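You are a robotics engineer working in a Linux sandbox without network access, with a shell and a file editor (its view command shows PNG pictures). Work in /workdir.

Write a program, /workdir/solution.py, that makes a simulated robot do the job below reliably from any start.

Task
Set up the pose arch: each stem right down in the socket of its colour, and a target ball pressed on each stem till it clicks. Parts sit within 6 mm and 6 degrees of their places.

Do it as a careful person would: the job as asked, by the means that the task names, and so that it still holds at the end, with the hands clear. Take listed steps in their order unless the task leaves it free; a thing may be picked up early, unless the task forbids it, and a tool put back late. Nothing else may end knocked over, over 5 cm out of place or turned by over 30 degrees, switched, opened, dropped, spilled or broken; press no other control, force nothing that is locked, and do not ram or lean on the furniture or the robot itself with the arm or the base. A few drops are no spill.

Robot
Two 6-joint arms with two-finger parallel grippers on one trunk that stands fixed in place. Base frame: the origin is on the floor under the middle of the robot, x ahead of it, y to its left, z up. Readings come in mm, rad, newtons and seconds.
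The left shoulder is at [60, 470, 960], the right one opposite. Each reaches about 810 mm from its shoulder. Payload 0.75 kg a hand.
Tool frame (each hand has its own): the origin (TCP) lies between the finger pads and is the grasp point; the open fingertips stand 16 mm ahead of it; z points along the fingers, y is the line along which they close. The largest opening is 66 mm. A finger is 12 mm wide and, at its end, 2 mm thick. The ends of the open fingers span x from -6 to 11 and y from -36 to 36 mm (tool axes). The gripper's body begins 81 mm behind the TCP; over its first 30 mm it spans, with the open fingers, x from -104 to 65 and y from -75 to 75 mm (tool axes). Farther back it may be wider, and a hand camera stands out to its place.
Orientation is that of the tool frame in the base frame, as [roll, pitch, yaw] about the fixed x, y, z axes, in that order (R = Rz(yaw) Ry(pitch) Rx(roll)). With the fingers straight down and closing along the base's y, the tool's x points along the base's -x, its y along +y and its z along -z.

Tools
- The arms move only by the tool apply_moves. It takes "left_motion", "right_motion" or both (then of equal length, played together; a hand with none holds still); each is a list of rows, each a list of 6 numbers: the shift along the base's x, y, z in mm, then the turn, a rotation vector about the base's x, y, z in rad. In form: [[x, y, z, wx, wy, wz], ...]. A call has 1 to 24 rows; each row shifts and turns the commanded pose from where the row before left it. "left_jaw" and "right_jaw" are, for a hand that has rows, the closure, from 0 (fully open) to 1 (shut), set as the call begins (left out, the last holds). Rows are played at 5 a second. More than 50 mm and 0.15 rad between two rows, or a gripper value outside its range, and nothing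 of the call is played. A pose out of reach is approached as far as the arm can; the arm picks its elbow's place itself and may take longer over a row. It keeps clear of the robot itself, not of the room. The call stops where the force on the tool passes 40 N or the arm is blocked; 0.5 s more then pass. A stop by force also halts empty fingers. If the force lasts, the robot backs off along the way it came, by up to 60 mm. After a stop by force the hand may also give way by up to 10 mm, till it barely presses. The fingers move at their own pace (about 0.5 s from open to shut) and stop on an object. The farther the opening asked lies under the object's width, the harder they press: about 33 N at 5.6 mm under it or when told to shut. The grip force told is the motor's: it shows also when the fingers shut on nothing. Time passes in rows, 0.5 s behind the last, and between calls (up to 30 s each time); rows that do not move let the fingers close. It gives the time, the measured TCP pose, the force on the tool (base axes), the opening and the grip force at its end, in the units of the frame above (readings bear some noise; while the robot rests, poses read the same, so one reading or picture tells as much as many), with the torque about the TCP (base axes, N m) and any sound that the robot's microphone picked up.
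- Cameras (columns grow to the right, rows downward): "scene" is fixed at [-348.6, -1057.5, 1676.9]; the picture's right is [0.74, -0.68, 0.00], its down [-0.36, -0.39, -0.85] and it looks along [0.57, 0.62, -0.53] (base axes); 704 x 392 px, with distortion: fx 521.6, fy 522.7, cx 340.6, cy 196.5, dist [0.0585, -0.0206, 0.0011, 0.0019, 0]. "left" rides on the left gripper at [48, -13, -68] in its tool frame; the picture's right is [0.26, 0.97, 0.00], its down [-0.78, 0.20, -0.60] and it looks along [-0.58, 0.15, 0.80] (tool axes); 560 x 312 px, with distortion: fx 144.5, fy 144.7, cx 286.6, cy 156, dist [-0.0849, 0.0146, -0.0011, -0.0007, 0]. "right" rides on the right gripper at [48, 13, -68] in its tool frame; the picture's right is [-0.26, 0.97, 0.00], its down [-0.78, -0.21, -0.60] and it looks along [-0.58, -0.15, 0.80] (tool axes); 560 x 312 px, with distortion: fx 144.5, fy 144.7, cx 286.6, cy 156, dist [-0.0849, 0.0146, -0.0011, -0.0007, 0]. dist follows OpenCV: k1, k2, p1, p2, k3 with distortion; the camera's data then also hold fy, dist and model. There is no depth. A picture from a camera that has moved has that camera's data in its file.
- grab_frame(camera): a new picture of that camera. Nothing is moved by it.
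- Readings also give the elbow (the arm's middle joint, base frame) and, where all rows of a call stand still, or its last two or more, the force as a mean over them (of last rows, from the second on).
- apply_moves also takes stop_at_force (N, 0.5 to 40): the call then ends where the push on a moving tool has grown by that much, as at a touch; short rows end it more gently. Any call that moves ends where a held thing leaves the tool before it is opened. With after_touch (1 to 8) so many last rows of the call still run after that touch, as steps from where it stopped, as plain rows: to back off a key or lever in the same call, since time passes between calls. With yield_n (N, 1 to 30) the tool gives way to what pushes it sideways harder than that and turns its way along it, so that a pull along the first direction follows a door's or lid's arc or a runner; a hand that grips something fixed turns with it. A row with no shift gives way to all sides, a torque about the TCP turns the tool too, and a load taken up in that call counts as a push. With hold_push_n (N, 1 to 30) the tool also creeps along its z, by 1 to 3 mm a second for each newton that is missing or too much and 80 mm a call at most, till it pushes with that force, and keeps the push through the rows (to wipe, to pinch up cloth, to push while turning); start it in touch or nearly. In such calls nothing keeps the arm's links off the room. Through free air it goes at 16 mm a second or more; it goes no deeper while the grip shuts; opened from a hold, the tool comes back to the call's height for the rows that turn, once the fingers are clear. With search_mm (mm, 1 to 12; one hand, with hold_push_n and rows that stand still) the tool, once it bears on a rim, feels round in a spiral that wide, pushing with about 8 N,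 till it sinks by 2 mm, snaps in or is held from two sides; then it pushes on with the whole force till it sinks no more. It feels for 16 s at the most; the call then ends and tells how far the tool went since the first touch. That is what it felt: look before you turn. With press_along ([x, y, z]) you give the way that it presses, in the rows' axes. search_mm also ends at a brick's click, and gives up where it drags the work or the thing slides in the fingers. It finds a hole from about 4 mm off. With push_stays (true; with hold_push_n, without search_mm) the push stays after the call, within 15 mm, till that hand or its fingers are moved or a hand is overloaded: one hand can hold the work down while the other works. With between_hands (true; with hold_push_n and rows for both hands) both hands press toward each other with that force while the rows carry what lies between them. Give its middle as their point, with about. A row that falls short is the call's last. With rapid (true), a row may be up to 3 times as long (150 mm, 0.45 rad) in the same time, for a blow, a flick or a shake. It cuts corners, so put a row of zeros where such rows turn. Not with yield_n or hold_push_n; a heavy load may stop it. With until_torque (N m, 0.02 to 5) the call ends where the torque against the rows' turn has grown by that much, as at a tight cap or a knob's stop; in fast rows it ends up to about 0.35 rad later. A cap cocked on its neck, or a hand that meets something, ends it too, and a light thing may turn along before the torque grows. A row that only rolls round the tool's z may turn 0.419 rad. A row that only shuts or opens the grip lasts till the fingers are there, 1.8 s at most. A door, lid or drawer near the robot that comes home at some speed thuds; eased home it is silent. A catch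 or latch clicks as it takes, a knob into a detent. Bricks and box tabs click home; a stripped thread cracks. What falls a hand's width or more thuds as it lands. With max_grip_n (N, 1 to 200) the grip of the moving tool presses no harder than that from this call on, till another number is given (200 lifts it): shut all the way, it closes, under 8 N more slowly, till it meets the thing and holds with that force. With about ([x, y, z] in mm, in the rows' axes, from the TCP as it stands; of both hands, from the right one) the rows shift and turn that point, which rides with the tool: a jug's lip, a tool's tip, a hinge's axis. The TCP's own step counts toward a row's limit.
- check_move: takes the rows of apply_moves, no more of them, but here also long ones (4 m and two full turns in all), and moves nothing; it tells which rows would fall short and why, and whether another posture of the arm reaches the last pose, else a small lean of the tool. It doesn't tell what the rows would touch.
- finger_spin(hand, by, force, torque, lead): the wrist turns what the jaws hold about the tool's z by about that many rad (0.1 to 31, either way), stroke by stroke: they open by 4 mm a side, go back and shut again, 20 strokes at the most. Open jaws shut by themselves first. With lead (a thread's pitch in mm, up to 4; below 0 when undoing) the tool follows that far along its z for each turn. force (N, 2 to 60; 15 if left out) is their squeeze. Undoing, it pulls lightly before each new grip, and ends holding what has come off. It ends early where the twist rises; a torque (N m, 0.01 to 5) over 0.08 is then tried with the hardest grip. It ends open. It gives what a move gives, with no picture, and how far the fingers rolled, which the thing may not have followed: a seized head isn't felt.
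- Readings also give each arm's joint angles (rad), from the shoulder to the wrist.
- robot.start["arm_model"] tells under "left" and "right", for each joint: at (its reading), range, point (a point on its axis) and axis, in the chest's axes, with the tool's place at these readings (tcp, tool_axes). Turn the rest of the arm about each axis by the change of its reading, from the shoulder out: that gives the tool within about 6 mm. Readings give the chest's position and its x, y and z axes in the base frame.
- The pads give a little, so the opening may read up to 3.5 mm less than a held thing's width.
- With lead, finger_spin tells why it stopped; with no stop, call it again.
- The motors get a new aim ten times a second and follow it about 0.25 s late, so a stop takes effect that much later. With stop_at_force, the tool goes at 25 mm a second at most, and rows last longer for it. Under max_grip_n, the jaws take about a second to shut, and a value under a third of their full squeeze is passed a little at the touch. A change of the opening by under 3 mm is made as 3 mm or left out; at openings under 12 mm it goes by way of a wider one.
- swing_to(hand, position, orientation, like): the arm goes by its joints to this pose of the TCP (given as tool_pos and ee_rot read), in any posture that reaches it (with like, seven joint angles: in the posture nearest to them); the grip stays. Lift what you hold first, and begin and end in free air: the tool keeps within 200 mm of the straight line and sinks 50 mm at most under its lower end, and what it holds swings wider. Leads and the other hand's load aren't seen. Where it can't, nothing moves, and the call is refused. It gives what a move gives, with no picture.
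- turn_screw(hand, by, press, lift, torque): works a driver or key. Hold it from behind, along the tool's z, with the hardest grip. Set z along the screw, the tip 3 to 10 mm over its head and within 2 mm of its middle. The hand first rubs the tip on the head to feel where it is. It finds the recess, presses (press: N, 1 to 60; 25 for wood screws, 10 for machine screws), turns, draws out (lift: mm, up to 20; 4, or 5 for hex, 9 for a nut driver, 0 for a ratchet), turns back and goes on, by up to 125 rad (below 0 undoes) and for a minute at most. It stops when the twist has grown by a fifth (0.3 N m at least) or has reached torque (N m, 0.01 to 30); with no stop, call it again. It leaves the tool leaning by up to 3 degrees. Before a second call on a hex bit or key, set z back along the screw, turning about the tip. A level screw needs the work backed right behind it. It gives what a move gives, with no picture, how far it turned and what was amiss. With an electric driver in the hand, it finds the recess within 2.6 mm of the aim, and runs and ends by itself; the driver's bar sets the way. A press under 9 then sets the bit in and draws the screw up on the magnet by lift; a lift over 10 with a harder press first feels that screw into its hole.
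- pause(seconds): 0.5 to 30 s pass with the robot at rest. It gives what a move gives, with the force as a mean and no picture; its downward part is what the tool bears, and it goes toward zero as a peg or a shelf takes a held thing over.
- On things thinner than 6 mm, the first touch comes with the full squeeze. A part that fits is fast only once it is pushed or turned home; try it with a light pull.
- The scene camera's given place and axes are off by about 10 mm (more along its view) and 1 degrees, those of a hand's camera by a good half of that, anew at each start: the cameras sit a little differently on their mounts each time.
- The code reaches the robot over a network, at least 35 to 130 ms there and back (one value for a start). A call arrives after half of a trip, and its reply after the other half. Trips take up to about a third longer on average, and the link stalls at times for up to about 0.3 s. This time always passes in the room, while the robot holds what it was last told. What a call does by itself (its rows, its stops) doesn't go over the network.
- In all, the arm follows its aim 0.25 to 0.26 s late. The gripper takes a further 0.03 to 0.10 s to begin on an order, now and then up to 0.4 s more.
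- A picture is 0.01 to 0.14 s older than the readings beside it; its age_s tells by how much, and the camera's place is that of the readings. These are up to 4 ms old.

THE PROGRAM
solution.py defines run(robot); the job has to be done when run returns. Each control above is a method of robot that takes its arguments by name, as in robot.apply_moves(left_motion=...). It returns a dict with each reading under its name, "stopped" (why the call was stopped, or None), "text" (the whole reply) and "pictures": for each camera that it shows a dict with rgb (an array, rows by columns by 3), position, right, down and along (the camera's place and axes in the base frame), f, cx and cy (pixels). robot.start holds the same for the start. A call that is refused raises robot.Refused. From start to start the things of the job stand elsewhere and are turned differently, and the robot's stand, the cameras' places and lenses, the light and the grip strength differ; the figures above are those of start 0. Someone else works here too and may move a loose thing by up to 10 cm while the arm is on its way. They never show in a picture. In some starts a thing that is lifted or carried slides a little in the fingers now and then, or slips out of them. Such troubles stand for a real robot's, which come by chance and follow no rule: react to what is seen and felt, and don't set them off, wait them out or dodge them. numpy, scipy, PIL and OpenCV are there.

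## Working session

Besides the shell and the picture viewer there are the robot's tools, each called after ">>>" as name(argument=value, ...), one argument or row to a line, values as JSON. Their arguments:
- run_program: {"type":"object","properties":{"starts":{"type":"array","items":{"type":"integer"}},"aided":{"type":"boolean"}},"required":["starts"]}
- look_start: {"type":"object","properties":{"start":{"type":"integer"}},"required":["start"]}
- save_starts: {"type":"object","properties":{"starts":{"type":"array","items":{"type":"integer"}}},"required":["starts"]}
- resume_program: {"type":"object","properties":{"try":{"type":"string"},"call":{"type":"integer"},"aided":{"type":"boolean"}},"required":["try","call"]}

Start 0 reads:
time: 0.0
left_tool_pos: [306.2, 177.7, 1077.4]
left_ee_rot: [3.128, -0.012, 3.14]
left_contact_force: [0.1, 0.3, -0.5]
left_wrist_torque: [0.01, -0.01, 0.0]
left_width: 66.0
left_grip_force: 0.0
left_joint angles: [0.871, 0.093, 0.0, 1.398, 0.0, 1.67, 0.867]
left_elbow: [116.1, 403.0, 1252.8]
right_tool_pos: [414.6, -768.1, 982.8]
right_ee_rot: [3.127, -0.018, 3.138]
right_contact_force: [0.0, 0.2, 0.6]
right_wrist_torque: [0.06, 0.06, 0.02]
right_width: 66.0
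right_grip_force: 0.0
right_joint angles: [-0.7, 0.391, 0.0, 1.286, 0.0, 1.487, -0.696]
right_elbow: [190.0, -579.1, 1215.0]
chest position: [0.0, -0.1, 960.0]
chest axes: [[1.0, 0.0004, 0.0], [-0.0004, 1.0, 0.0], [0.0, 0.0, 1.0]]
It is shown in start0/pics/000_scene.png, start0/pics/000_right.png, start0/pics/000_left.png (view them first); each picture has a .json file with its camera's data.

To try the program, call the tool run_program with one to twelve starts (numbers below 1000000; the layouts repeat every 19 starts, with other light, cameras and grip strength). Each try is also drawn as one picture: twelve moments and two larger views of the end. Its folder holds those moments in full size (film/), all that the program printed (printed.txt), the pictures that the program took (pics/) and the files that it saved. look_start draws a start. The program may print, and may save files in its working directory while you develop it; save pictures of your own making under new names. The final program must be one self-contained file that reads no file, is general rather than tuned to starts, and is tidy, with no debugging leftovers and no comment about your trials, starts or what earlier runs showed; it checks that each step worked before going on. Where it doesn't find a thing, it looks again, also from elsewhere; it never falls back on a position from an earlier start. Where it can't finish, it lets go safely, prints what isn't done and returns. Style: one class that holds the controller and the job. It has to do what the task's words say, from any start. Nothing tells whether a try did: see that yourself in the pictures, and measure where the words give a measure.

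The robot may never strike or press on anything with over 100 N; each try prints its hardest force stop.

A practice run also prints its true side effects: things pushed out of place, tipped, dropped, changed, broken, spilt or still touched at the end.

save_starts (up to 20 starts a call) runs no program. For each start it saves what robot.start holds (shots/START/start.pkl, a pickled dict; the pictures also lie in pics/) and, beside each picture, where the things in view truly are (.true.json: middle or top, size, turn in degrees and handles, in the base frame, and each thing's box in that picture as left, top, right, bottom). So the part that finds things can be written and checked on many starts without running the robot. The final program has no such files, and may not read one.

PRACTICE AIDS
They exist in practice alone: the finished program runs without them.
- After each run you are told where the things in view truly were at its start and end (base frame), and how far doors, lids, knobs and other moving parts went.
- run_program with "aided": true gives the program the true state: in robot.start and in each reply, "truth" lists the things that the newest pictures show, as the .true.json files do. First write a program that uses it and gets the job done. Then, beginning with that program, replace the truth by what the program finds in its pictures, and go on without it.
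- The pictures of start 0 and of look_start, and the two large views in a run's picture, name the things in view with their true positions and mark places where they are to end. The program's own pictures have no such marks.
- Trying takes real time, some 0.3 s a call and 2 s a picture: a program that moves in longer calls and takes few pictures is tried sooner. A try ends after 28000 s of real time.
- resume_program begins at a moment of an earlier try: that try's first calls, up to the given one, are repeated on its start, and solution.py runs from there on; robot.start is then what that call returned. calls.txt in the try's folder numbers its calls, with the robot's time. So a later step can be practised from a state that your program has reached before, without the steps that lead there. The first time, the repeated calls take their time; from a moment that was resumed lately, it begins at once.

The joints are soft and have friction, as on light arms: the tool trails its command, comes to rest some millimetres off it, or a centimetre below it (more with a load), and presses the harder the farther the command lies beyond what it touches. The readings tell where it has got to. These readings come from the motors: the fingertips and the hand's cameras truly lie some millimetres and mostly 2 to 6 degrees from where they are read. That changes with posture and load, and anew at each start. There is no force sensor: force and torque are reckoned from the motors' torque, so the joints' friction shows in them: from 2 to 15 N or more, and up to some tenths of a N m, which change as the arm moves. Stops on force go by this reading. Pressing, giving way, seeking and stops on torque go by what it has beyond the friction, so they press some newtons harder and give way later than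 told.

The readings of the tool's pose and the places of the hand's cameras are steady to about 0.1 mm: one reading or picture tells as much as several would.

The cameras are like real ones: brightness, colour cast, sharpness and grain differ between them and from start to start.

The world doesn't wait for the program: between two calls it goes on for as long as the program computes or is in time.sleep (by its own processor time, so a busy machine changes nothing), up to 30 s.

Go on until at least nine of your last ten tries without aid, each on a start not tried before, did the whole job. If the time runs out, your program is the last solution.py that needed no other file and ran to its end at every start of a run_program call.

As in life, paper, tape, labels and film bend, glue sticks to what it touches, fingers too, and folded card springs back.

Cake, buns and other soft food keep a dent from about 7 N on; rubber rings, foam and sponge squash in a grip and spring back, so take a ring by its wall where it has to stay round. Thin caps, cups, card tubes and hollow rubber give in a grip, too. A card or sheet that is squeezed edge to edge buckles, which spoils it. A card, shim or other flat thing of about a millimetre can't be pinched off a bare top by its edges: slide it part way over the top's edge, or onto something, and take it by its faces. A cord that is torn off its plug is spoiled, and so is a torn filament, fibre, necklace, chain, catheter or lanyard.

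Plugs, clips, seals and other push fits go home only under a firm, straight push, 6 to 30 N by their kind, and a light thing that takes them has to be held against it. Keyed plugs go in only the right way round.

```bash
cd /workdir; ls -laR . | head -50; cat start0/pics/*.json; nproc; free -g; python3 -V
```

```text
.:
total 16
drwxr-xr-x  4 agent agent 4096 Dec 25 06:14 .
drwxr-xr-x 22 root  root  4096 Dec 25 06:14 ..
drwxr-xr-x  2 agent agent 4096 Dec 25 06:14 pics
drwxr-xr-x  3 agent agent 4096 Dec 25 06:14 start0

./pics:
total 8
drwxr-xr-x 2 agent agent 4096 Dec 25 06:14 .
drwxr-xr-x 4 agent agent 4096 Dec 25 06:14 ..

./start0:
total 12
drwxr-xr-x 3 agent agent 4096 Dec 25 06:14 .
drwxr-xr-x 4 agent agent 4096 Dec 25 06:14 ..
drwxr-xr-x 2 agent agent 4096 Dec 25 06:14 pics

./start0/pics:
total 812
drwxr-xr-x 2 agent agent   4096 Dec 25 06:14 .
drwxr-xr-x 3 agent agent   4096 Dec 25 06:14 ..
-rw-r--r-- 1 agent agent    275 Jan  1  1970 000_left.json
-rw-r--r-- 1 agent agent 258299 Jan  1  1970 000_left.png
-rw-r--r-- 1 agent agent    276 Jan  1  1970 000_right.json
-rw-r--r-- 1 agent agent 192227 Jan  1  1970 000_right.png
-rw-r--r-- 1 agent agent    275 Jan  1  1970 000_scene.json
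-rw-r--r-- 1 agent agent 354364 Jan  1  1970 000_scene.png
{"position": [259.5, 164.2, 1146.2], "right": [-0.2519, 0.9676, 0.0164], "down": [0.7836, 0.1939, 0.5903], "along": [0.568, 0.1615, -0.8071], "f": 144.5, "cx": 286.6, "cy": 156.0, "fy": 144.7, "dist": [-0.0849, 0.0146, -0.0011, -0.0007, 0], "model": "radial", "age_s": 0.036}{"position": [368.1, -756.8, 1052.2], "right": [0.2609, 0.9654, 0.0081], "down": [0.7851, -0.217, 0.5801], "along": [0.5617, -0.145, -0.8145], "f": 144.5, "cx": 286.6, "cy": 156.0, "fy": 144.7, "dist": [-0.0849, 0.0146, -0.0011, -0.0007, 0], "model": "radial", "age_s": 0.047}{"position": [-348.6, -1057.5, 1676.9], "right": [0.7372, -0.6757, 0.0], "down": [-0.3613, -0.3941, -0.8451], "along": [0.571, 0.623, -0.5346], "f": 521.6, "cx": 340.6, "cy": 196.5, "fy": 522.7, "dist": [0.0585, -0.0206, 0.0011, 0.0019, 0], "model": "radial", "age_s": 0.083}2
               total        used        free      shared  buff/cache   available
Mem:               3           0           3           0           0           3
Swap:              0           0           0
Python 3.13.15
```

View /workdir/start0/pics/000_scene.png

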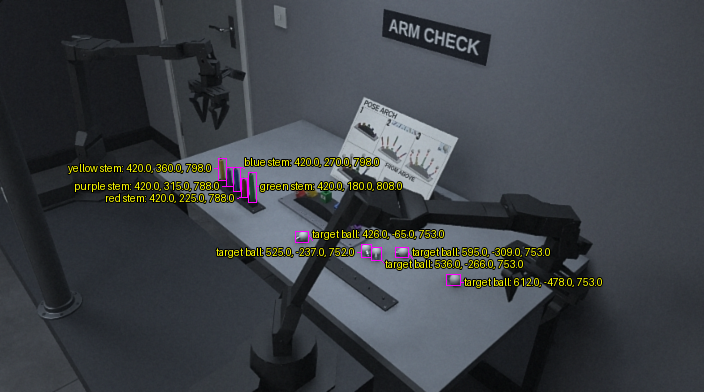

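View /workdir/start0/pics/000_right.png

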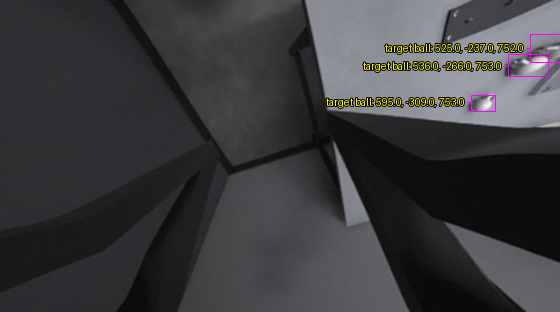

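View /workdir/start0/pics/000_left.png

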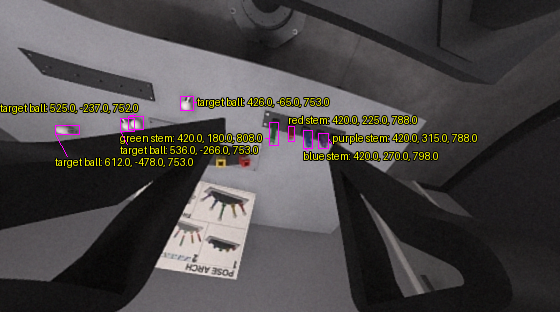

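>>> save_starts(
  starts=[0,1,2,3,4,5,6,7,8,9,10,11,12,13,14,15,16,17,18],
)

```text
shots/0: start.pkl, pics/000_scene.true.json, pics/000_right.true.json, pics/000_left.true.json
shots/1: start.pkl, pics/000_scene.true.json, pics/000_right.true.json, pics/000_left.true.json
shots/2: start.pkl, pics/000_scene.true.json, pics/000_right.true.json, pics/000_left.true.json
shots/3: start.pkl, pics/000_scene.true.json, pics/000_right.true.json, pics/000_left.true.json
shots/4: start.pkl, pics/000_scene.true.json, pics/000_right.true.json, pics/000_left.true.json
shots/5: start.pkl, pics/000_scene.true.json, pics/000_right.true.json, pics/000_left.true.json
shots/6: start.pkl, pics/000_scene.true.json, pics/000_right.true.json, pics/000_left.true.json
shots/7: start.pkl, pics/000_scene.true.json, pics/000_right.true.json, pics/000_left.true.json
shots/8: start.pkl, pics/000_scene.true.json, pics/000_right.true.json, pics/000_left.true.json
shots/9: start.pkl, pics/000_scene.true.json, pics/000_right.true.json, pics/000_left.true.json
shots/10: start.pkl, pics/000_scene.true.json, pics/000_right.true.json, pics/000_left.true.json
shots/11: start.pkl, pics/000_scene.true.json, pics/000_right.true.json, pics/000_left.true.json
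shots/12: start.pkl, pics/000_scene.true.json, pics/000_right.true.json, pics/000_left.true.json
shots/13: start.pkl, pics/000_scene.true.json, pics/000_right.true.json, pics/000_left.true.json
shots/14: start.pkl, pics/000_scene.true.json, pics/000_right.true.json, pics/000_left.true.json
shots/15: start.pkl, pics/000_scene.true.json, pics/000_right.true.json, pics/000_left.true.json
shots/16: start.pkl, pics/000_scene.true.json, pics/000_right.true.json, pics/000_left.true.json
shots/17: start.pkl, pics/000_scene.true.json, pics/000_right.true.json, pics/000_left.true.json
shots/18: start.pkl, pics/000_scene.true.json, pics/000_right.true.json, pics/000_left.true.json
```

```bash
cd /workdir; ls -R shots | head -40; ls pics; cat shots/0/pics/*scene*.true.json || find . -name "*.true.json" | head
```

```text
shots:
0
1
10
11
12
13
14
15
16
17
18
2
3
4
5
6
7
8
9

shots/0:
pics
start.pkl

shots/0/pics:
000_left.json
000_left.png
000_left.true.json
000_right.json
000_right.png
000_right.true.json
000_scene.json
000_scene.png
000_scene.true.json

shots/1:
pics
start.pkl

{"time_s": 0.0, "things": [{"name": "red stem", "centre": [420.0, 225.0, 788.0], "size": [12.0, 12.0, 84.0], "yaw": -90.0, "tilt": 0, "foot_top_z": [746.0, 830.0], "box": [241, 178, 247, 197]}, {"name": "yellow stem", "centre": [420.0, 360.0, 798.0], "size": [12.0, 12.0, 104.0], "yaw": -90.0, "tilt": 0, "foot_top_z": [746.0, 850.0], "box": [218, 158, 226, 180]}, {"name": "green stem", "centre": [420.0, 180.0, 808.0], "size": [12.0, 12.0, 124.0], "yaw": -90.0, "tilt": 0, "foot_top_z": [746.0, 870.0], "box": [248, 172, 256, 202]}, {"name": "blue stem", "centre": [420.0, 270.0, 798.0], "size": [12.0, 12.0, 104.0], "yaw": -90.0, "tilt": 0, "foot_top_z": [746.0, 850.0], "box": [233, 167, 240, 191]}, {"name": "purple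 stem", "centre": [420.0, 315.0, 788.0], "size": [12.0, 12.0, 84.0], "yaw": -90.0, "tilt": 0, "foot_top_z": [746.0, 830.0], "box": [226, 167, 233, 186]}, {"name": "target ball", "centre": [426.0, -65.0, 753.0], "size": [28.0, 28.0, 38.0], "yaw": 165.0, "tilt": 75, "foot_top_z": [734.0, 771.0], "box": [295, 231, 308, 242]}, {"name": "target ball", "centre": [525.0, -237.0, 752.0], "size": [28.0, 28.0, 38.0], "yaw": -175.0, "tilt": 75, "foot_top_z": [730.0, 775.0], "box": [361, 244, 371, 257]}, {"name": "target ball", "centre": [536.0, -266.0, 753.0], "size": [28.0, 28.0, 38.0], "yaw": 131.0, "tilt": 75, "foot_top_z": [732.0, 773.0], "box": [371, 247, 381, 260]}, {"name": "target ball", "centre": [595.0, -309.0, 753.0], "size": [28.0, 28.0, 38.0], "yaw": 128.0, "tilt": 75, "foot_top_z": [734.0, 771.0], "box": [395, 247, 408, 257]}, {"name": "target ball", "centre": [612.0, -478.0, 753.0], "size": [28.0, 28.0, 38.0], "yaw": 84.0, "tilt": 75, "foot_top_z": [734.0, 771.0], "box": [446, 274, 460, 285]}]}
```

```bash
cd /workdir; cat > /tmp/a.py <<'E'
import pickle,json,numpy as np,cv2
s=pickle.load(open('shots/0/start.pkl','rb'))
def show(d,ind=0):
    for k,v in d.items():
        if isinstance(v,dict): print(' '*ind+k+':'); show(v,ind+2)
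        elif isinstance(v,np.ndarray) and v.size>20: print(' '*ind+k,v.shape,v.dtype)
        else: print(' '*ind+k,repr(v))
show(s)
for i in range(19):
    T={}
    print('---',i)
    s=pickle.load(open(f'shots/{i}/start.pkl','rb'))
    print(s['left_tool_pos'],s['right_tool_pos'],s['chest position'] if 'chest position' in s else '', s['pictures']['scene']['position'])
    seen=[]
    for c in ['scene','left','right']:
        for t in json.load(open(f'shots/{i}/pics/000_{c}.true.json'))['things']:
            k=(t['name'],tuple(t['centre']))
            if k not in seen:
                seen.append(k); print('  ',c,t['name'],t['centre'],t['size'],t['yaw'],t['tilt'])
E
python3 /tmp/a.py
```

```text
stopped None
text 'time: 0.0\nleft_tool_pos: [306.2, 177.7, 1077.4]\nleft_ee_rot: [3.128, -0.012, 3.14]\nleft_contact_force: [0.1, 0.3, -0.5]\nleft_wrist_torque: [0.01, -0.01, 0.0]\nleft_width: 66.0\nleft_grip_force: 0.0\nleft_joint angles: [0.871, 0.093, 0.0, 1.398, 0.0, 1.67, 0.867]\nleft_elbow: [116.1, 403.0, 1252.8]\nright_tool_pos: [414.6, -768.1, 982.8]\nright_ee_rot: [3.127, -0.018, 3.138]\nright_contact_force: [0.0, 0.2, 0.6]\nright_wrist_torque: [0.06, 0.06, 0.02]\nright_width: 66.0\nright_grip_force: 0.0\nright_joint angles: [-0.7, 0.391, 0.0, 1.286, 0.0, 1.487, -0.696]\nright_elbow: [190.0, -579.1, 1215.0]\nchest position: [0.0, -0.1, 960.0]\nchest axes: [[1.0, 0.0004, 0.0], [-0.0004, 1.0, 0.0], [0.0, 0.0, 1.0]]'
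time 0.0
left_tool_pos [306.2, 177.7, 1077.4]
left_ee_rot [3.128, -0.012, 3.14]
left_contact_force [0.1, 0.3, -0.5]
left_wrist_torque [0.01, -0.01, 0.0]
left_width 66.0
left_grip_force 0.0
left_joint angles [0.871, 0.093, 0.0, 1.398, 0.0, 1.67, 0.867]
left_elbow [116.1, 403.0, 1252.8]
right_tool_pos [414.6, -768.1, 982.8]
right_ee_rot [3.127, -0.018, 3.138]
right_contact_force [0.0, 0.2, 0.6]
right_wrist_torque [0.06, 0.06, 0.02]
right_width 66.0
right_grip_force 0.0
right_joint angles [-0.7, 0.391, 0.0, 1.286, 0.0, 1.487, -0.696]
right_elbow [190.0, -579.1, 1215.0]
chest position [0.0, -0.1, 960.0]
chest axes [[1.0, 0.0004, 0.0], [-0.0004, 1.0, 0.0], [0.0, 0.0, 1.0]]
pictures:
  scene:
    position array([ -348.6, -1057.5,  1676.9])
    right array([ 0.7372, -0.6757,  0.    ])
    down array([-0.3613, -0.3941, -0.8451])
    along array([ 0.571 ,  0.623 , -0.5346])
    f 521.6
    cx 340.6
    cy 196.5
    fy 522.7
    dist array([ 0.0585, -0.0206,  0.0011,  0.0019,  0.    ])
    model 'radial'
    age_s 0.083
    rgb (392, 704, 3) uint8
  right:
    position array([ 368.1, -756.8, 1052.2])
    right array([0.2609, 0.9654, 0.0081])
    down array([ 0.7851, -0.217 ,  0.5801])
    along array([ 0.5617, -0.145 , -0.8145])
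    f 144.5
    cx 286.6
    cy 156.0
    fy 144.7
    dist array([-0.0849,  0.0146, -0.0011, -0.0007,  0.    ])
    model 'radial'
    age_s 0.047
    rgb (312, 560, 3) uint8
  left:
    position array([ 259.5,  164.2, 1146.2])
    right array([-0.2519,  0.9676,  0.0164])
    down array([0.7836, 0.1939, 0.5903])
    along array([ 0.568 ,  0.1615, -0.8071])
    f 144.5
    cx 286.6
    cy 156.0
    fy 144.7
    dist array([-0.0849,  0.0146, -0.0011, -0.0007,  0.    ])
    model 'radial'
    age_s 0.036
    rgb (312, 560, 3) uint8
arm_model:
  left:
    at [0.87057, 0.09268, 0.0, 1.39801, 0.0, 1.67028, 0.86673]
    range [[-3.05433, 3.05433], [-1.81514, 1.22173], [0.0, 0.0], [0.03491, 3.10669], [-3.05433, 3.05433], [-1.8326, 2.19911], [-3.05433, 3.05433]]
    point [[60.0, 470.0, -48.0], [60.0, 470.0, 0.0], [60.0, 470.0, 0.0], [116.1, 403.4, 293.2], [244.6, 251.0, 309.2], [308.8, 174.7, 317.2], [307.5, 176.3, 212.5]]
    axis [[0.0, 0.0, -1.0], [0.7647, 0.6444, 0.0], [0.0, 0.0, 0.0], [0.7647, 0.6444, 0.0], [-0.6424, 0.7622, -0.08], [0.7647, 0.6444, 0.0001], [0.0124, -0.0148, 0.9998]]
    slides [False, False, False, False, False, False, False]
    tcp [306.4, 177.7, 117.5]
    tool_axes [[-0.9999, 0.003, 0.0117], [0.0032, 0.9999, 0.0148], [-0.0116, 0.0148, -0.9998]]
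  right:
    at [-0.69918, 0.39113, 0.0, 1.28666, -0.00087, 1.48685, -0.69586]
    range [[-3.05433, 3.05433], [-1.81514, 1.22173], [0.0, 0.0], [0.03491, 3.10669], [-3.05433, 3.05433], [-1.8326, 2.19911], [-3.05433, 3.05433]]
    point [[60.0, -470.0, -48.1], [60.0, -470.0, 0.0], [60.0, -470.0, 0.0], [189.6, -579.0, 254.7], [341.8, -707.0, 233.3], [417.9, -771.0, 222.6], [416.1, -769.5, 117.9]]
    axis [[0.0, 0.0, 1.0], [0.6436, 0.7653, 0.0], [0.0, 0.0, 0.0], [0.6436, 0.7653, 0.0], [0.761, -0.6399, -0.1067], [0.6436, 0.7654, -0.0008], [-0.018, 0.0141, -0.9997]]
    slides [False, False, False, False, False, False, False]
    tcp [414.4, -768.2, 23.0]
    tool_axes [[-0.9998, 0.0039, 0.0173], [0.0042, 0.9999, 0.014], [-0.0172, 0.0141, -0.9998]]
--- 0
[306.2, 177.7, 1077.4] [414.6, -768.1, 982.8] [0.0, -0.1, 960.0] [ -348.6 -1057.5  1676.9]
   scene red stem [420.0, 225.0, 788.0] [12.0, 12.0, 84.0] -90.0 0
   scene yellow stem [420.0, 360.0, 798.0] [12.0, 12.0, 104.0] -90.0 0
   scene green stem [420.0, 180.0, 808.0] [12.0, 12.0, 124.0] -90.0 0
   scene blue stem [420.0, 270.0, 798.0] [12.0, 12.0, 104.0] -90.0 0
   scene purple stem [420.0, 315.0, 788.0] [12.0, 12.0, 84.0] -90.0 0
   scene target ball [426.0, -65.0, 753.0] [28.0, 28.0, 38.0] 165.0 75
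   scene target ball [525.0, -237.0, 752.0] [28.0, 28.0, 38.0] -175.0 75
   scene target ball [536.0, -266.0, 753.0] [28.0, 28.0, 38.0] 131.0 75
   scene target ball [595.0, -309.0, 753.0] [28.0, 28.0, 38.0] 128.0 75
   scene target ball [612.0, -478.0, 753.0] [28.0, 28.0, 38.0] 84.0 75
--- 1
[343.1, 83.8, 987.7] [308.6, -172.8, 1101.4] [0.2, 0.1, 960.1] [ 138.4 -782.  1417.7]
   scene red stem [370.0, 125.0, 788.0] [12.0, 12.0, 84.0] -90.0 0
   scene yellow stem [370.0, 260.0, 798.0] [12.0, 12.0, 104.0] -90.0 0
   scene green stem [370.0, 80.0, 808.0] [12.0, 12.0, 124.0] -90.0 0
   scene blue stem [370.0, 170.0, 798.0] [12.0, 12.0, 104.0] -90.0 0
   scene purple stem [370.0, 215.0, 788.0] [12.0, 12.0, 84.0] -90.0 0
   scene target ball [393.0, -146.0, 753.0] [28.0, 28.0, 38.0] -114.0 75
   scene target ball [418.0, -273.0, 753.0] [28.0, 28.0, 38.0] 33.0 75
   scene target ball [500.0, -433.0, 753.0] [28.0, 28.0, 38.0] 110.0 75
   scene target ball [436.0, -415.0, 753.0] [28.0, 28.0, 38.0] -36.0 75
   scene target ball [304.0, -364.0, 753.0] [28.0, 28.0, 38.0] 152.0 75
--- 2
[389.4, 227.1, 1014.5] [331.8, -119.0, 1037.8] [-0.1, -0.1, 960.1] [ 164.4 -769.5 1408.7]
   scene red stem [370.0, 225.0, 788.0] [12.0, 12.0, 84.0] -90.0 0
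   scene yellow stem [370.0, 360.0, 798.0] [12.0, 12.0, 104.0] -90.0 0
   scene green stem [370.0, 180.0, 808.0] [12.0, 12.0, 124.0] -90.0 0
   scene blue stem [370.0, 270.0, 798.0] [12.0, 12.0, 104.0] -90.0 0
   scene purple stem [370.0, 315.0, 788.0] [12.0, 12.0, 84.0] -90.0 0
   scene target ball [335.0, -82.0, 753.0] [28.0, 28.0, 38.0] 10.0 75
   scene target ball [461.0, -233.0, 753.0] [28.0, 28.0, 38.0] 73.0 75
   scene target ball [302.0, -233.0, 753.0] [28.0, 28.0, 38.0] -93.0 75
   scene target ball [553.0, -303.0, 753.0] [28.0, 28.0, 38.0] 116.0 75
   scene target ball [278.0, -406.0, 753.0] [28.0, 28.0, 38.0] 114.0 75
--- 3
[405.0, 249.2, 1034.5] [345.0, -70.2, 1034.3] [-0.0, 0.1, 959.9] [-232.7  482.7 1350.7]
   scene red stem [320.0, 225.0, 788.0] [12.0, 12.0, 84.0] -90.0 0
   scene yellow stem [320.0, 360.0, 798.0] [12.0, 12.0, 104.0] -90.0 0
   scene green stem [320.0, 180.0, 808.0] [12.0, 12.0, 124.0] -90.0 0
   scene blue stem [320.0, 270.0, 798.0] [12.0, 12.0, 104.0] -90.0 0
   scene purple stem [320.0, 315.0, 788.0] [12.0, 12.0, 84.0] -90.0 0
   scene target ball [349.0, -50.0, 753.0] [28.0, 28.0, 38.0] 39.0 75
   scene target ball [267.0, -123.0, 753.0] [28.0, 28.0, 38.0] 82.0 75
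   scene target ball [300.0, -291.0, 759.0] [28.0, 28.0, 38.0] -66.0 75
   scene target ball [476.0, -307.0, 753.0] [28.0, 28.0, 38.0] 151.0 75
   scene target ball [357.0, -374.0, 753.0] [28.0, 28.0, 38.0] 99.0 75
   scene leaflet [708.0, -67.0, 873.0] [420.0, 193.0, 265.0] -77.0 0
--- 4
[337.4, 103.6, 988.6] [310.5, -169.5, 1086.3] [0.1, 0.0, 960.0] [ -80.2 -606.1 1524.8]
   scene red stem [420.0, 175.0, 788.0] [12.0, 12.0, 84.0] -90.0 0
   scene yellow stem [420.0, 310.0, 798.0] [12.0, 12.0, 104.0] -90.0 0
   scene green stem [420.0, 130.0, 808.0] [12.0, 12.0, 124.0] -90.0 0
   scene blue stem [420.0, 220.0, 798.0] [12.0, 12.0, 104.0] -90.0 0
   scene purple stem [420.0, 265.0, 788.0] [12.0, 12.0, 84.0] -90.0 0
   scene target ball [365.0, -269.0, 753.0] [28.0, 28.0, 38.0] -115.0 75
   scene target ball [539.0, -318.0, 753.0] [28.0, 28.0, 38.0] 12.0 75
   scene target ball [472.0, -383.0, 752.0] [28.0, 28.0, 38.0] -32.0 75
   scene target ball [513.0, -398.0, 753.0] [28.0, 28.0, 38.0] 136.0 75
   scene target ball [349.0, -485.0, 753.0] [28.0, 28.0, 38.0] 126.0 75
--- 5
[301.8, 185.6, 1099.1] [337.5, -100.7, 1017.8] [0.0, 0.0, 960.0] [ 383.2 -675.4 1376.8]
   scene red stem [370.0, 275.0, 788.0] [12.0, 12.0, 84.0] -90.0 0
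   scene yellow stem [370.0, 410.0, 798.0] [12.0, 12.0, 104.0] -90.0 0
   scene green stem [370.0, 230.0, 808.0] [12.0, 12.0, 124.0] -90.0 0
   scene blue stem [370.0, 320.0, 798.0] [12.0, 12.0, 104.0] -90.0 0
   scene purple stem [370.0, 365.0, 788.0] [12.0, 12.0, 84.0] -90.0 0
   scene target ball [284.0, -63.0, 753.0] [28.0, 28.0, 38.0] 162.0 75
   scene target ball [450.0, -240.0, 753.0] [28.0, 28.0, 38.0] 123.0 75
   scene target ball [370.0, -250.0, 765.0] [28.0, 28.0, 38.0] 90.0 0
   scene target ball [290.0, -210.0, 753.0] [28.0, 28.0, 38.0] 88.0 75
   scene target ball [262.0, -263.0, 752.0] [28.0, 28.0, 38.0] 94.0 75
--- 6
[333.2, 116.7, 1043.5] [315.8, -158.7, 1060.4] [0.1, -0.2, 959.8] [ 124.8 -531.  1680.9]
   scene red stem [320.0, 225.0, 788.0] [12.0, 12.0, 84.0] -90.0 0
   scene yellow stem [320.0, 360.0, 798.0] [12.0, 12.0, 104.0] -90.0 0
   scene green stem [320.0, 180.0, 808.0] [12.0, 12.0, 124.0] -90.0 0
   scene blue stem [320.0, 270.0, 798.0] [12.0, 12.0, 104.0] -90.0 0
   scene purple stem [320.0, 315.0, 788.0] [12.0, 12.0, 84.0] -90.0 0
   scene target ball [269.0, -113.0, 753.0] [28.0, 28.0, 38.0] -95.0 75
   scene target ball [439.0, -255.0, 753.0] [28.0, 28.0, 38.0] -30.0 75
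   scene target ball [475.0, -312.0, 753.0] [28.0, 28.0, 38.0] 66.0 75
   scene target ball [406.0, -391.0, 753.0] [28.0, 28.0, 38.0] 154.0 75
   scene target ball [275.0, -423.0, 753.0] [28.0, 28.0, 38.0] 86.0 75
--- 7
[322.1, 145.8, 1024.9] [260.8, -126.0, 1072.2] [0.0, -0.2, 960.1] [ 297.6  476.5 1667.7]
   scene red stem [370.0, 175.0, 788.0] [12.0, 12.0, 84.0] -90.0 0
   scene yellow stem [370.0, 310.0, 798.0] [12.0, 12.0, 104.0] -90.0 0
   scene green stem [370.0, 130.0, 808.0] [12.0, 12.0, 124.0] -90.0 0
   scene blue stem [370.0, 220.0, 798.0] [12.0, 12.0, 104.0] -90.0 0
   scene purple stem [370.0, 265.0, 788.0] [12.0, 12.0, 84.0] -90.0 0
   scene target ball [282.0, -271.0, 753.0] [28.0, 28.0, 38.0] -129.0 75
   scene target ball [352.0, -294.0, 759.0] [28.0, 28.0, 38.0] -69.0 75
   scene target ball [358.0, -354.0, 759.0] [28.0, 28.0, 38.0] 68.0 75
   scene target ball [481.0, -305.0, 753.0] [28.0, 28.0, 38.0] 1.0 75
   scene target ball [300.0, -422.0, 753.0] [28.0, 28.0, 38.0] -41.0 75
--- 8
[341.9, 241.7, 1091.4] [336.1, -104.6, 988.6] [-0.2, -0.2, 960.1] [-475.6 -801.1 2105.9]
   scene red stem [420.0, 275.0, 788.0] [12.0, 12.0, 84.0] -90.0 0
   scene yellow stem [420.0, 410.0, 798.0] [12.0, 12.0, 104.0] -90.0 0
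   scene green stem [420.0, 230.0, 808.0] [12.0, 12.0, 124.0] -90.0 0
   scene blue stem [420.0, 320.0, 798.0] [12.0, 12.0, 104.0] -90.0 0
   scene purple stem [420.0, 365.0, 788.0] [12.0, 12.0, 84.0] -90.0 0
   scene target ball [483.0, -213.0, 753.0] [28.0, 28.0, 38.0] -44.0 75
   scene target ball [343.0, -212.0, 753.0] [28.0, 28.0, 38.0] -15.0 75
   scene target ball [383.0, -266.0, 754.0] [28.0, 28.0, 38.0] 121.0 91
   scene target ball [336.0, -358.0, 753.0] [28.0, 28.0, 38.0] 175.0 75
   scene target ball [477.0, -379.0, 753.0] [28.0, 28.0, 38.0] -43.0 75
   scene leaflet [748.0, -108.0, 873.0] [420.0, 193.0, 265.0] -93.0 0
--- 9
[337.3, 247.6, 1065.6] [283.3, -54.3, 1056.7] [0.0, 0.1, 959.9] [ 117.4 -878.  1729.6]
   scene red stem [470.0, 325.0, 788.0] [12.0, 12.0, 84.0] -90.0 0
   scene yellow stem [470.0, 460.0, 798.0] [12.0, 12.0, 104.0] -90.0 0
   scene green stem [470.0, 280.0, 808.0] [12.0, 12.0, 124.0] -90.0 0
   scene blue stem [470.0, 370.0, 798.0] [12.0, 12.0, 104.0] -90.0 0
   scene purple stem [470.0, 415.0, 788.0] [12.0, 12.0, 84.0] -90.0 0
   scene target ball [414.0, 65.0, 753.0] [28.0, 28.0, 38.0] 44.0 75
   scene target ball [403.0, -203.0, 753.0] [28.0, 28.0, 38.0] 75.0 75
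   scene target ball [592.0, -231.0, 753.0] [28.0, 28.0, 38.0] 6.0 75
   scene target ball [452.0, -262.0, 759.0] [28.0, 28.0, 38.0] -14.0 75
   scene target ball [541.0, -358.0, 753.0] [28.0, 28.0, 38.0] -91.0 75
--- 10
[341.9, 239.9, 1016.9] [341.1, -88.0, 1025.6] [-0.1, 0.1, 960.0] [-668.6 1298.9 2283.9]
   scene red stem [420.0, 275.0, 788.0] [12.0, 12.0, 84.0] -90.0 0
   scene yellow stem [420.0, 410.0, 798.0] [12.0, 12.0, 104.0] -90.0 0
   scene green stem [420.0, 230.0, 808.0] [12.0, 12.0, 124.0] -90.0 0
   scene blue stem [420.0, 320.0, 798.0] [12.0, 12.0, 104.0] -90.0 0
   scene purple stem [420.0, 365.0, 788.0] [12.0, 12.0, 84.0] -90.0 0
   scene target ball [487.0, -104.0, 755.0] [28.0, 28.0, 38.0] -130.0 102
   scene target ball [517.0, -226.0, 752.0] [28.0, 28.0, 38.0] -85.0 75
   scene target ball [524.0, -184.0, 752.0] [28.0, 28.0, 38.0] 51.0 75
   scene target ball [601.0, -338.0, 753.0] [28.0, 28.0, 38.0] 124.0 75
   scene target ball [548.0, -435.0, 753.0] [28.0, 28.0, 38.0] 164.0 75
--- 11
[456.0, 391.3, 1039.3] [350.7, -28.2, 1022.7] [-0.0, 0.0, 960.2] [ -55.3  953.1 2225.9]
   scene red stem [420.0, 325.0, 788.0] [12.0, 12.0, 84.0] -90.0 0
   scene yellow stem [420.0, 460.0, 798.0] [12.0, 12.0, 104.0] -90.0 0
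   scene green stem [420.0, 280.0, 808.0] [12.0, 12.0, 124.0] -90.0 0
   scene blue stem [420.0, 370.0, 798.0] [12.0, 12.0, 104.0] -90.0 0
   scene purple stem [420.0, 415.0, 788.0] [12.0, 12.0, 84.0] -90.0 0
   scene target ball [441.0, -14.0, 753.0] [28.0, 28.0, 38.0] -171.0 75
   scene target ball [339.0, -30.0, 753.0] [28.0, 28.0, 38.0] -81.0 75
   scene target ball [618.0, -209.0, 753.0] [28.0, 28.0, 38.0] 131.0 75
   scene target ball [345.0, -172.0, 753.0] [28.0, 28.0, 38.0] 164.0 75
   scene target ball [534.0, -261.0, 753.0] [28.0, 28.0, 38.0] -89.0 75
--- 12
[339.5, 98.3, 1039.1] [402.9, -284.7, 1046.4] [-0.1, -0.1, 960.0] [-782.9 1398.1 2051.8]
   scene red stem [370.0, 175.0, 788.0] [12.0, 12.0, 84.0] -90.0 0
   scene yellow stem [370.0, 310.0, 798.0] [12.0, 12.0, 104.0] -90.0 0
   scene green stem [370.0, 130.0, 808.0] [12.0, 12.0, 124.0] -90.0 0
   scene blue stem [370.0, 220.0, 798.0] [12.0, 12.0, 104.0] -90.0 0
   scene purple stem [370.0, 265.0, 788.0] [12.0, 12.0, 84.0] -90.0 0
   scene target ball [524.0, -306.0, 753.0] [28.0, 28.0, 38.0] 163.0 75
   scene target ball [431.0, -336.0, 753.0] [28.0, 28.0, 38.0] -99.0 75
   scene target ball [279.0, -456.0, 753.0] [28.0, 28.0, 38.0] 135.0 75
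   scene target ball [546.0, -468.0, 753.0] [28.0, 28.0, 38.0] -147.0 75
   scene target ball [575.0, -534.0, 753.0] [28.0, 28.0, 38.0] 9.0 75
   scene leaflet [716.0, -203.0, 873.0] [420.0, 193.0, 265.0] -93.0 0
--- 13
[305.2, 179.9, 1072.9] [283.3, -53.6, 1058.9] [-0.1, 0.1, 960.0] [ 351.5 -647.4 1520.3]
   scene red stem [420.0, 275.0, 788.0] [12.0, 12.0, 84.0] -90.0 0
   scene yellow stem [420.0, 410.0, 798.0] [12.0, 12.0, 104.0] -90.0 0
   scene green stem [420.0, 230.0, 808.0] [12.0, 12.0, 124.0] -90.0 0
   scene blue stem [420.0, 320.0, 798.0] [12.0, 12.0, 104.0] -90.0 0
   scene purple stem [420.0, 365.0, 788.0] [12.0, 12.0, 84.0] -90.0 0
   scene target ball [472.0, -63.0, 753.0] [28.0, 28.0, 38.0] -104.0 75
   scene target ball [335.0, -58.0, 753.0] [28.0, 28.0, 38.0] -52.0 75
   scene target ball [338.0, -247.0, 753.0] [28.0, 28.0, 38.0] -142.0 75
   scene target ball [435.0, -312.0, 759.0] [28.0, 28.0, 38.0] 85.0 75
   scene target ball [613.0, -298.0, 753.0] [28.0, 28.0, 38.0] -67.0 75
--- 14
[302.3, 184.8, 1075.1] [332.4, -117.4, 1048.5] [-0.1, 0.0, 960.0] [-691.1 1328.1 2204. ]
   scene red stem [420.0, 275.0, 788.0] [12.0, 12.0, 84.0] -90.0 0
   scene yellow stem [420.0, 410.0, 798.0] [12.0, 12.0, 104.0] -90.0 0
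   scene green stem [420.0, 230.0, 808.0] [12.0, 12.0, 124.0] -90.0 0
   scene blue stem [420.0, 320.0, 798.0] [12.0, 12.0, 104.0] -90.0 0
   scene purple stem [420.0, 365.0, 788.0] [12.0, 12.0, 84.0] -90.0 0
   scene target ball [426.0, -101.0, 754.0] [28.0, 28.0, 38.0] 80.0 91
   scene target ball [519.0, -192.0, 753.0] [28.0, 28.0, 38.0] -76.0 75
   scene target ball [337.0, -161.0, 753.0] [28.0, 28.0, 38.0] -130.0 75
   scene target ball [309.0, -343.0, 753.0] [28.0, 28.0, 38.0] 173.0 75
   scene target ball [348.0, -396.0, 753.0] [28.0, 28.0, 38.0] -9.0 75
--- 15
[274.8, 92.6, 1057.2] [268.9, -104.9, 1068.4] [0.0, 0.1, 959.9] [ 178.4 -713.7 1454. ]
   scene red stem [420.0, 175.0, 788.0] [12.0, 12.0, 84.0] -90.0 0
   scene yellow stem [420.0, 310.0, 798.0] [12.0, 12.0, 104.0] -90.0 0
   scene green stem [420.0, 130.0, 808.0] [12.0, 12.0, 124.0] -90.0 0
   scene blue stem [420.0, 220.0, 798.0] [12.0, 12.0, 104.0] -90.0 0
   scene purple stem [420.0, 265.0, 788.0] [12.0, 12.0, 84.0] -90.0 0
   scene target ball [399.0, -173.0, 753.0] [28.0, 28.0, 38.0] -102.0 75
   scene target ball [326.0, -272.0, 753.0] [28.0, 28.0, 38.0] -128.0 75
   scene target ball [553.0, -304.0, 753.0] [28.0, 28.0, 38.0] -82.0 75
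   scene target ball [620.0, -301.0, 753.0] [28.0, 28.0, 38.0] -47.0 75
   scene target ball [366.0, -389.0, 753.0] [28.0, 28.0, 38.0] 180.0 75
--- 16
[415.8, 329.3, 1049.5] [279.4, -71.4, 1062.2] [-0.1, -0.1, 960.1] [  58.3  843.7 1807.9]
   scene red stem [370.0, 275.0, 788.0] [12.0, 12.0, 84.0] -90.0 0
   scene yellow stem [370.0, 410.0, 798.0] [12.0, 12.0, 104.0] -90.0 0
   scene green stem [370.0, 230.0, 808.0] [12.0, 12.0, 124.0] -90.0 0
   scene blue stem [370.0, 320.0, 798.0] [12.0, 12.0, 104.0] -90.0 0
   scene purple stem [370.0, 365.0, 788.0] [12.0, 12.0, 84.0] -90.0 0
   scene target ball [336.0, -14.0, 753.0] [28.0, 28.0, 38.0] 132.0 75
   scene target ball [355.0, -174.0, 759.0] [28.0, 28.0, 38.0] 65.0 75
   scene target ball [304.0, -236.0, 753.0] [28.0, 28.0, 38.0] 8.0 75
   scene target ball [506.0, -286.0, 753.0] [28.0, 28.0, 38.0] -160.0 75
   scene target ball [470.0, -229.0, 753.0] [28.0, 28.0, 38.0] 20.0 75
   scene leaflet [756.0, 128.0, 873.0] [420.0, 193.0, 265.0] -88.0 0
--- 17
[330.8, 125.7, 989.3] [334.3, -111.8, 988.7] [-0.0, 0.1, 960.1] [ 410.3  545.1 1652.9]
   scene red stem [470.0, 225.0, 788.0] [12.0, 12.0, 84.0] -90.0 0
   scene yellow stem [470.0, 360.0, 798.0] [12.0, 12.0, 104.0] -90.0 0
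   scene green stem [470.0, 180.0, 808.0] [12.0, 12.0, 124.0] -90.0 0
   scene blue stem [470.0, 270.0, 798.0] [12.0, 12.0, 104.0] -90.0 0
   scene purple stem [470.0, 315.0, 788.0] [12.0, 12.0, 84.0] -90.0 0
   scene target ball [474.0, -68.0, 753.0] [28.0, 28.0, 38.0] -136.0 75
   scene target ball [589.0, -287.0, 753.0] [28.0, 28.0, 38.0] -119.0 75
   scene target ball [409.0, -330.0, 753.0] [28.0, 28.0, 38.0] -14.0 75
   scene target ball [406.0, -395.0, 753.0] [28.0, 28.0, 38.0] 10.0 75
   scene target ball [597.0, -381.0, 753.0] [28.0, 28.0, 38.0] 44.0 75
--- 18
[425.2, 239.5, 989.3] [337.4, -100.3, 1016.6] [-0.1, -0.3, 960.1] [ 211.3 -701.1 1369.4]
   scene red stem [370.0, 275.0, 788.0] [12.0, 12.0, 84.0] -90.0 0
   scene yellow stem [370.0, 410.0, 798.0] [12.0, 12.0, 104.0] -90.0 0
   scene green stem [370.0, 230.0, 808.0] [12.0, 12.0, 124.0] -90.0 0
   scene blue stem [370.0, 320.0, 798.0] [12.0, 12.0, 104.0] -90.0 0
   scene purple stem [370.0, 365.0, 788.0] [12.0, 12.0, 84.0] -90.0 0
   scene target ball [295.0, -119.0, 753.0] [28.0, 28.0, 38.0] 59.0 75
   scene target ball [390.0, -171.0, 758.0] [28.0, 28.0, 38.0] 5.0 63
   scene target ball [581.0, -250.0, 753.0] [28.0, 28.0, 38.0] -40.0 75
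   scene target ball [332.0, -318.0, 753.0] [28.0, 28.0, 38.0] 37.0 75
   scene target ball [292.0, -322.0, 753.0] [28.0, 28.0, 38.0] 139.0 75
```

```bash
cd /workdir; mkdir -p v; cat > /tmp/b.py <<'E'
import pickle,json,numpy as np,cv2
def up(i,c,box,k,g=0.7):
    s=pickle.load(open(f'shots/{i}/start.pkl','rb'))
    im=s['pictures'][c]['rgb'][...,::-1]
    if box: im=im[box[1]:box[3],box[0]:box[2]]
    im=cv2.resize(im,None,fx=k,fy=k,interpolation=cv2.INTER_CUBIC)
    return (255*(im/255.)**g).astype(np.uint8)
cv2.imwrite('v/a.png',up(5,'scene',None,2))
cv2.imwrite('v/b.png',up(18,'scene',None,2))
cv2.imwrite('v/c.png',up(3,'scene',None,2))
E
python3 /tmp/b.py
```

```text
(no output)
```

View /workdir/v/a.png

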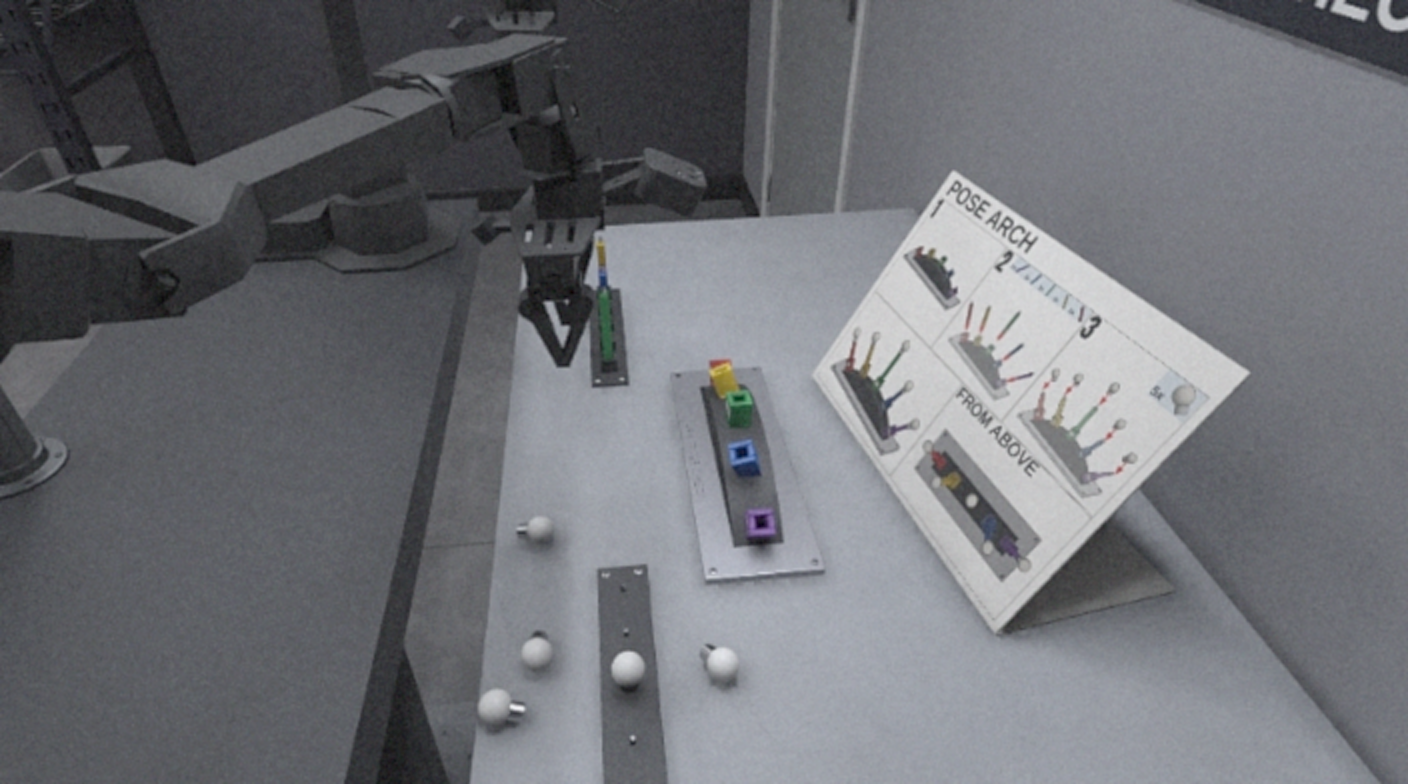

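View /workdir/v/b.png

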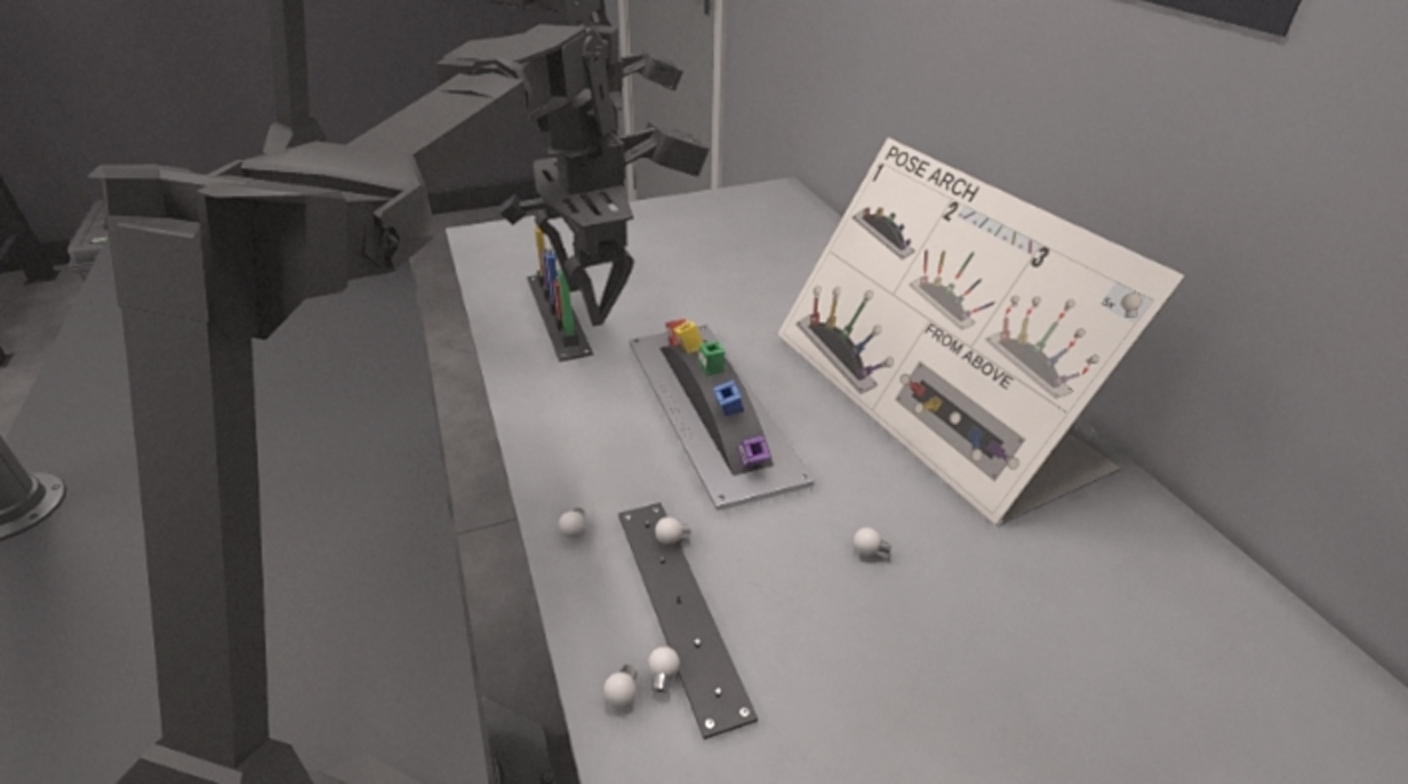

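View /workdir/v/c.png

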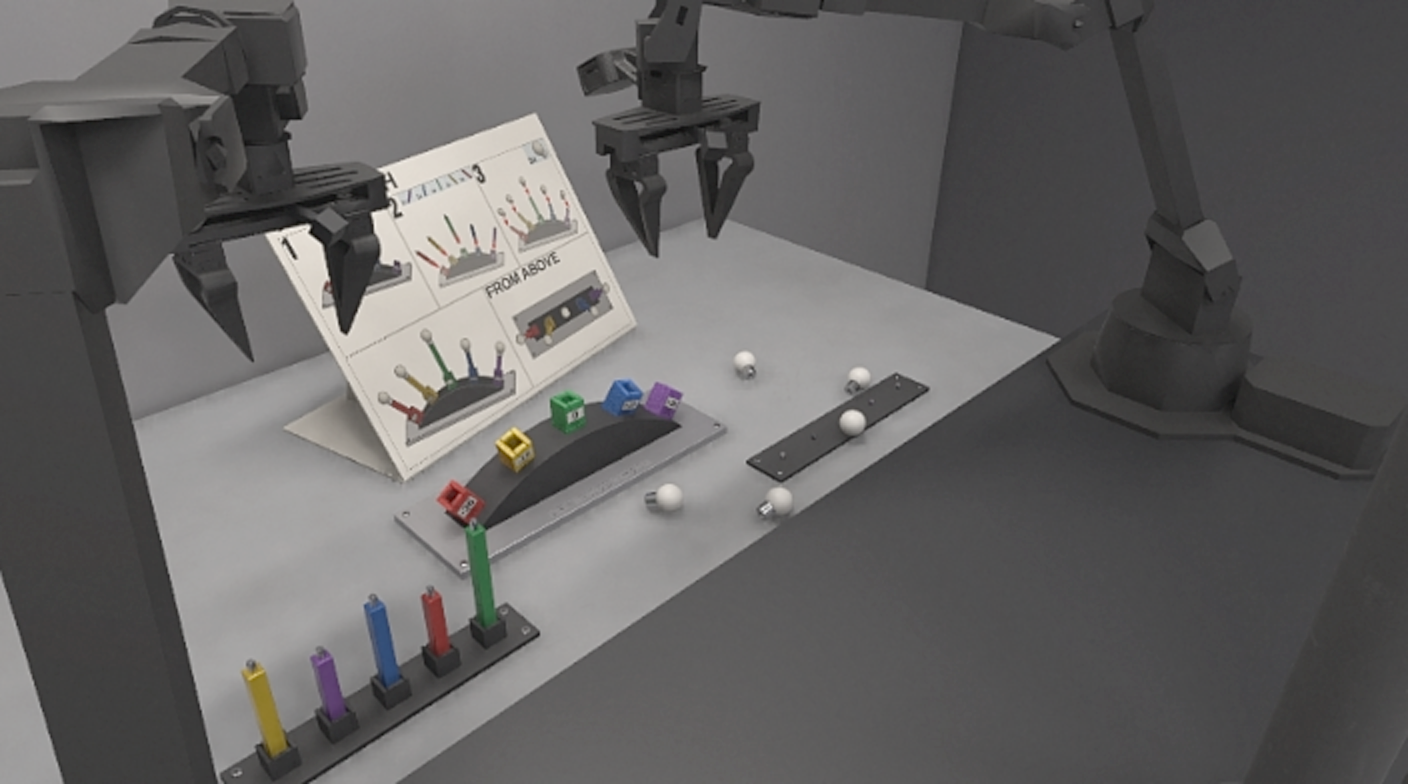

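>>> look_start(
  start=3,
)

```text
time: 0.0
left_tool_pos: [405.0, 249.2, 1034.5]
left_ee_rot: [3.131, -0.017, 3.14]
left_contact_force: [-0.1, -0.7, 0.6]
left_wrist_torque: [-0.01, 0.03, 0.01]
left_width: 66.0
left_grip_force: 0.0
left_joint angles: [0.569, 0.185, 0.0, 1.417, 0.0, 1.56, 0.565]
left_elbow: [156.0, 408.9, 1243.9]
right_tool_pos: [345.0, -70.2, 1034.3]
right_ee_rot: [-3.124, -0.016, -3.133]
right_contact_force: [-0.7, -0.1, 0.2]
right_wrist_torque: [-0.02, 0.01, -0.01]
right_width: 66.0
right_grip_force: 0.0
right_joint angles: [0.951, 0.51, 0.0, 0.925, 0.003, 1.731, 0.942]
right_elbow: [175.0, -309.1, 1193.0]
chest position: [-0.0, 0.1, 959.9]
chest axes: [[1.0, 0.0, 0.0], [0.0, 1.0, 0.0], [0.0, 0.0, 1.0]]
pictures: runs/002_start3/pics/000_scene.png, runs/002_start3/pics/000_right.png, runs/002_start3/pics/000_left.png
```

```bash
cd /workdir; cat > /tmp/b.py <<'E'
import pickle,json,numpy as np,cv2
def up(i,c,box,k,g=0.7):
    s=pickle.load(open(f'shots/{i}/start.pkl','rb'))
    im=s['pictures'][c]['rgb'][...,::-1]
    if box: im=im[box[1]:box[3],box[0]:box[2]]
    im=cv2.resize(im,None,fx=k,fy=k,interpolation=cv2.INTER_CUBIC)
    return (255*(im/255.)**g).astype(np.uint8)
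cv2.imwrite('v/a.png',up(3,'scene',(130,50,380,300),5,1))
ims=[up(i,'scene',None,0.7,0.8) for i in range(19)]
ims.append(ims[0]*0); ims.append(ims[0]*0)
cv2.imwrite('v/b.png',np.vstack([np.hstack(ims[3*r:3*r+3]) for r in range(7)]))
E
python3 /tmp/b.py; cat shots/3/pics/000_scene.true.json | python3 -m json.tool | tail -40
```

```text
            "yaw": 99.0,
            "tilt": 75,
            "foot_top_z": [
                734.0,
                771.0
            ],
            "box": [
                422,
                184,
                436,
                198
            ]
        },
        {
            "name": "leaflet",
            "centre": [
                708.0,
                -67.0,
                873.0
            ],
            "size": [
                420.0,
                193.0,
                265.0
            ],
            "yaw": -77.0,
            "tilt": 0,
            "foot_top_z": [
                740.0,
                1005.0
            ],
            "box": [
                131,
                56,
                319,
                242
            ]
        }
    ]
}
```

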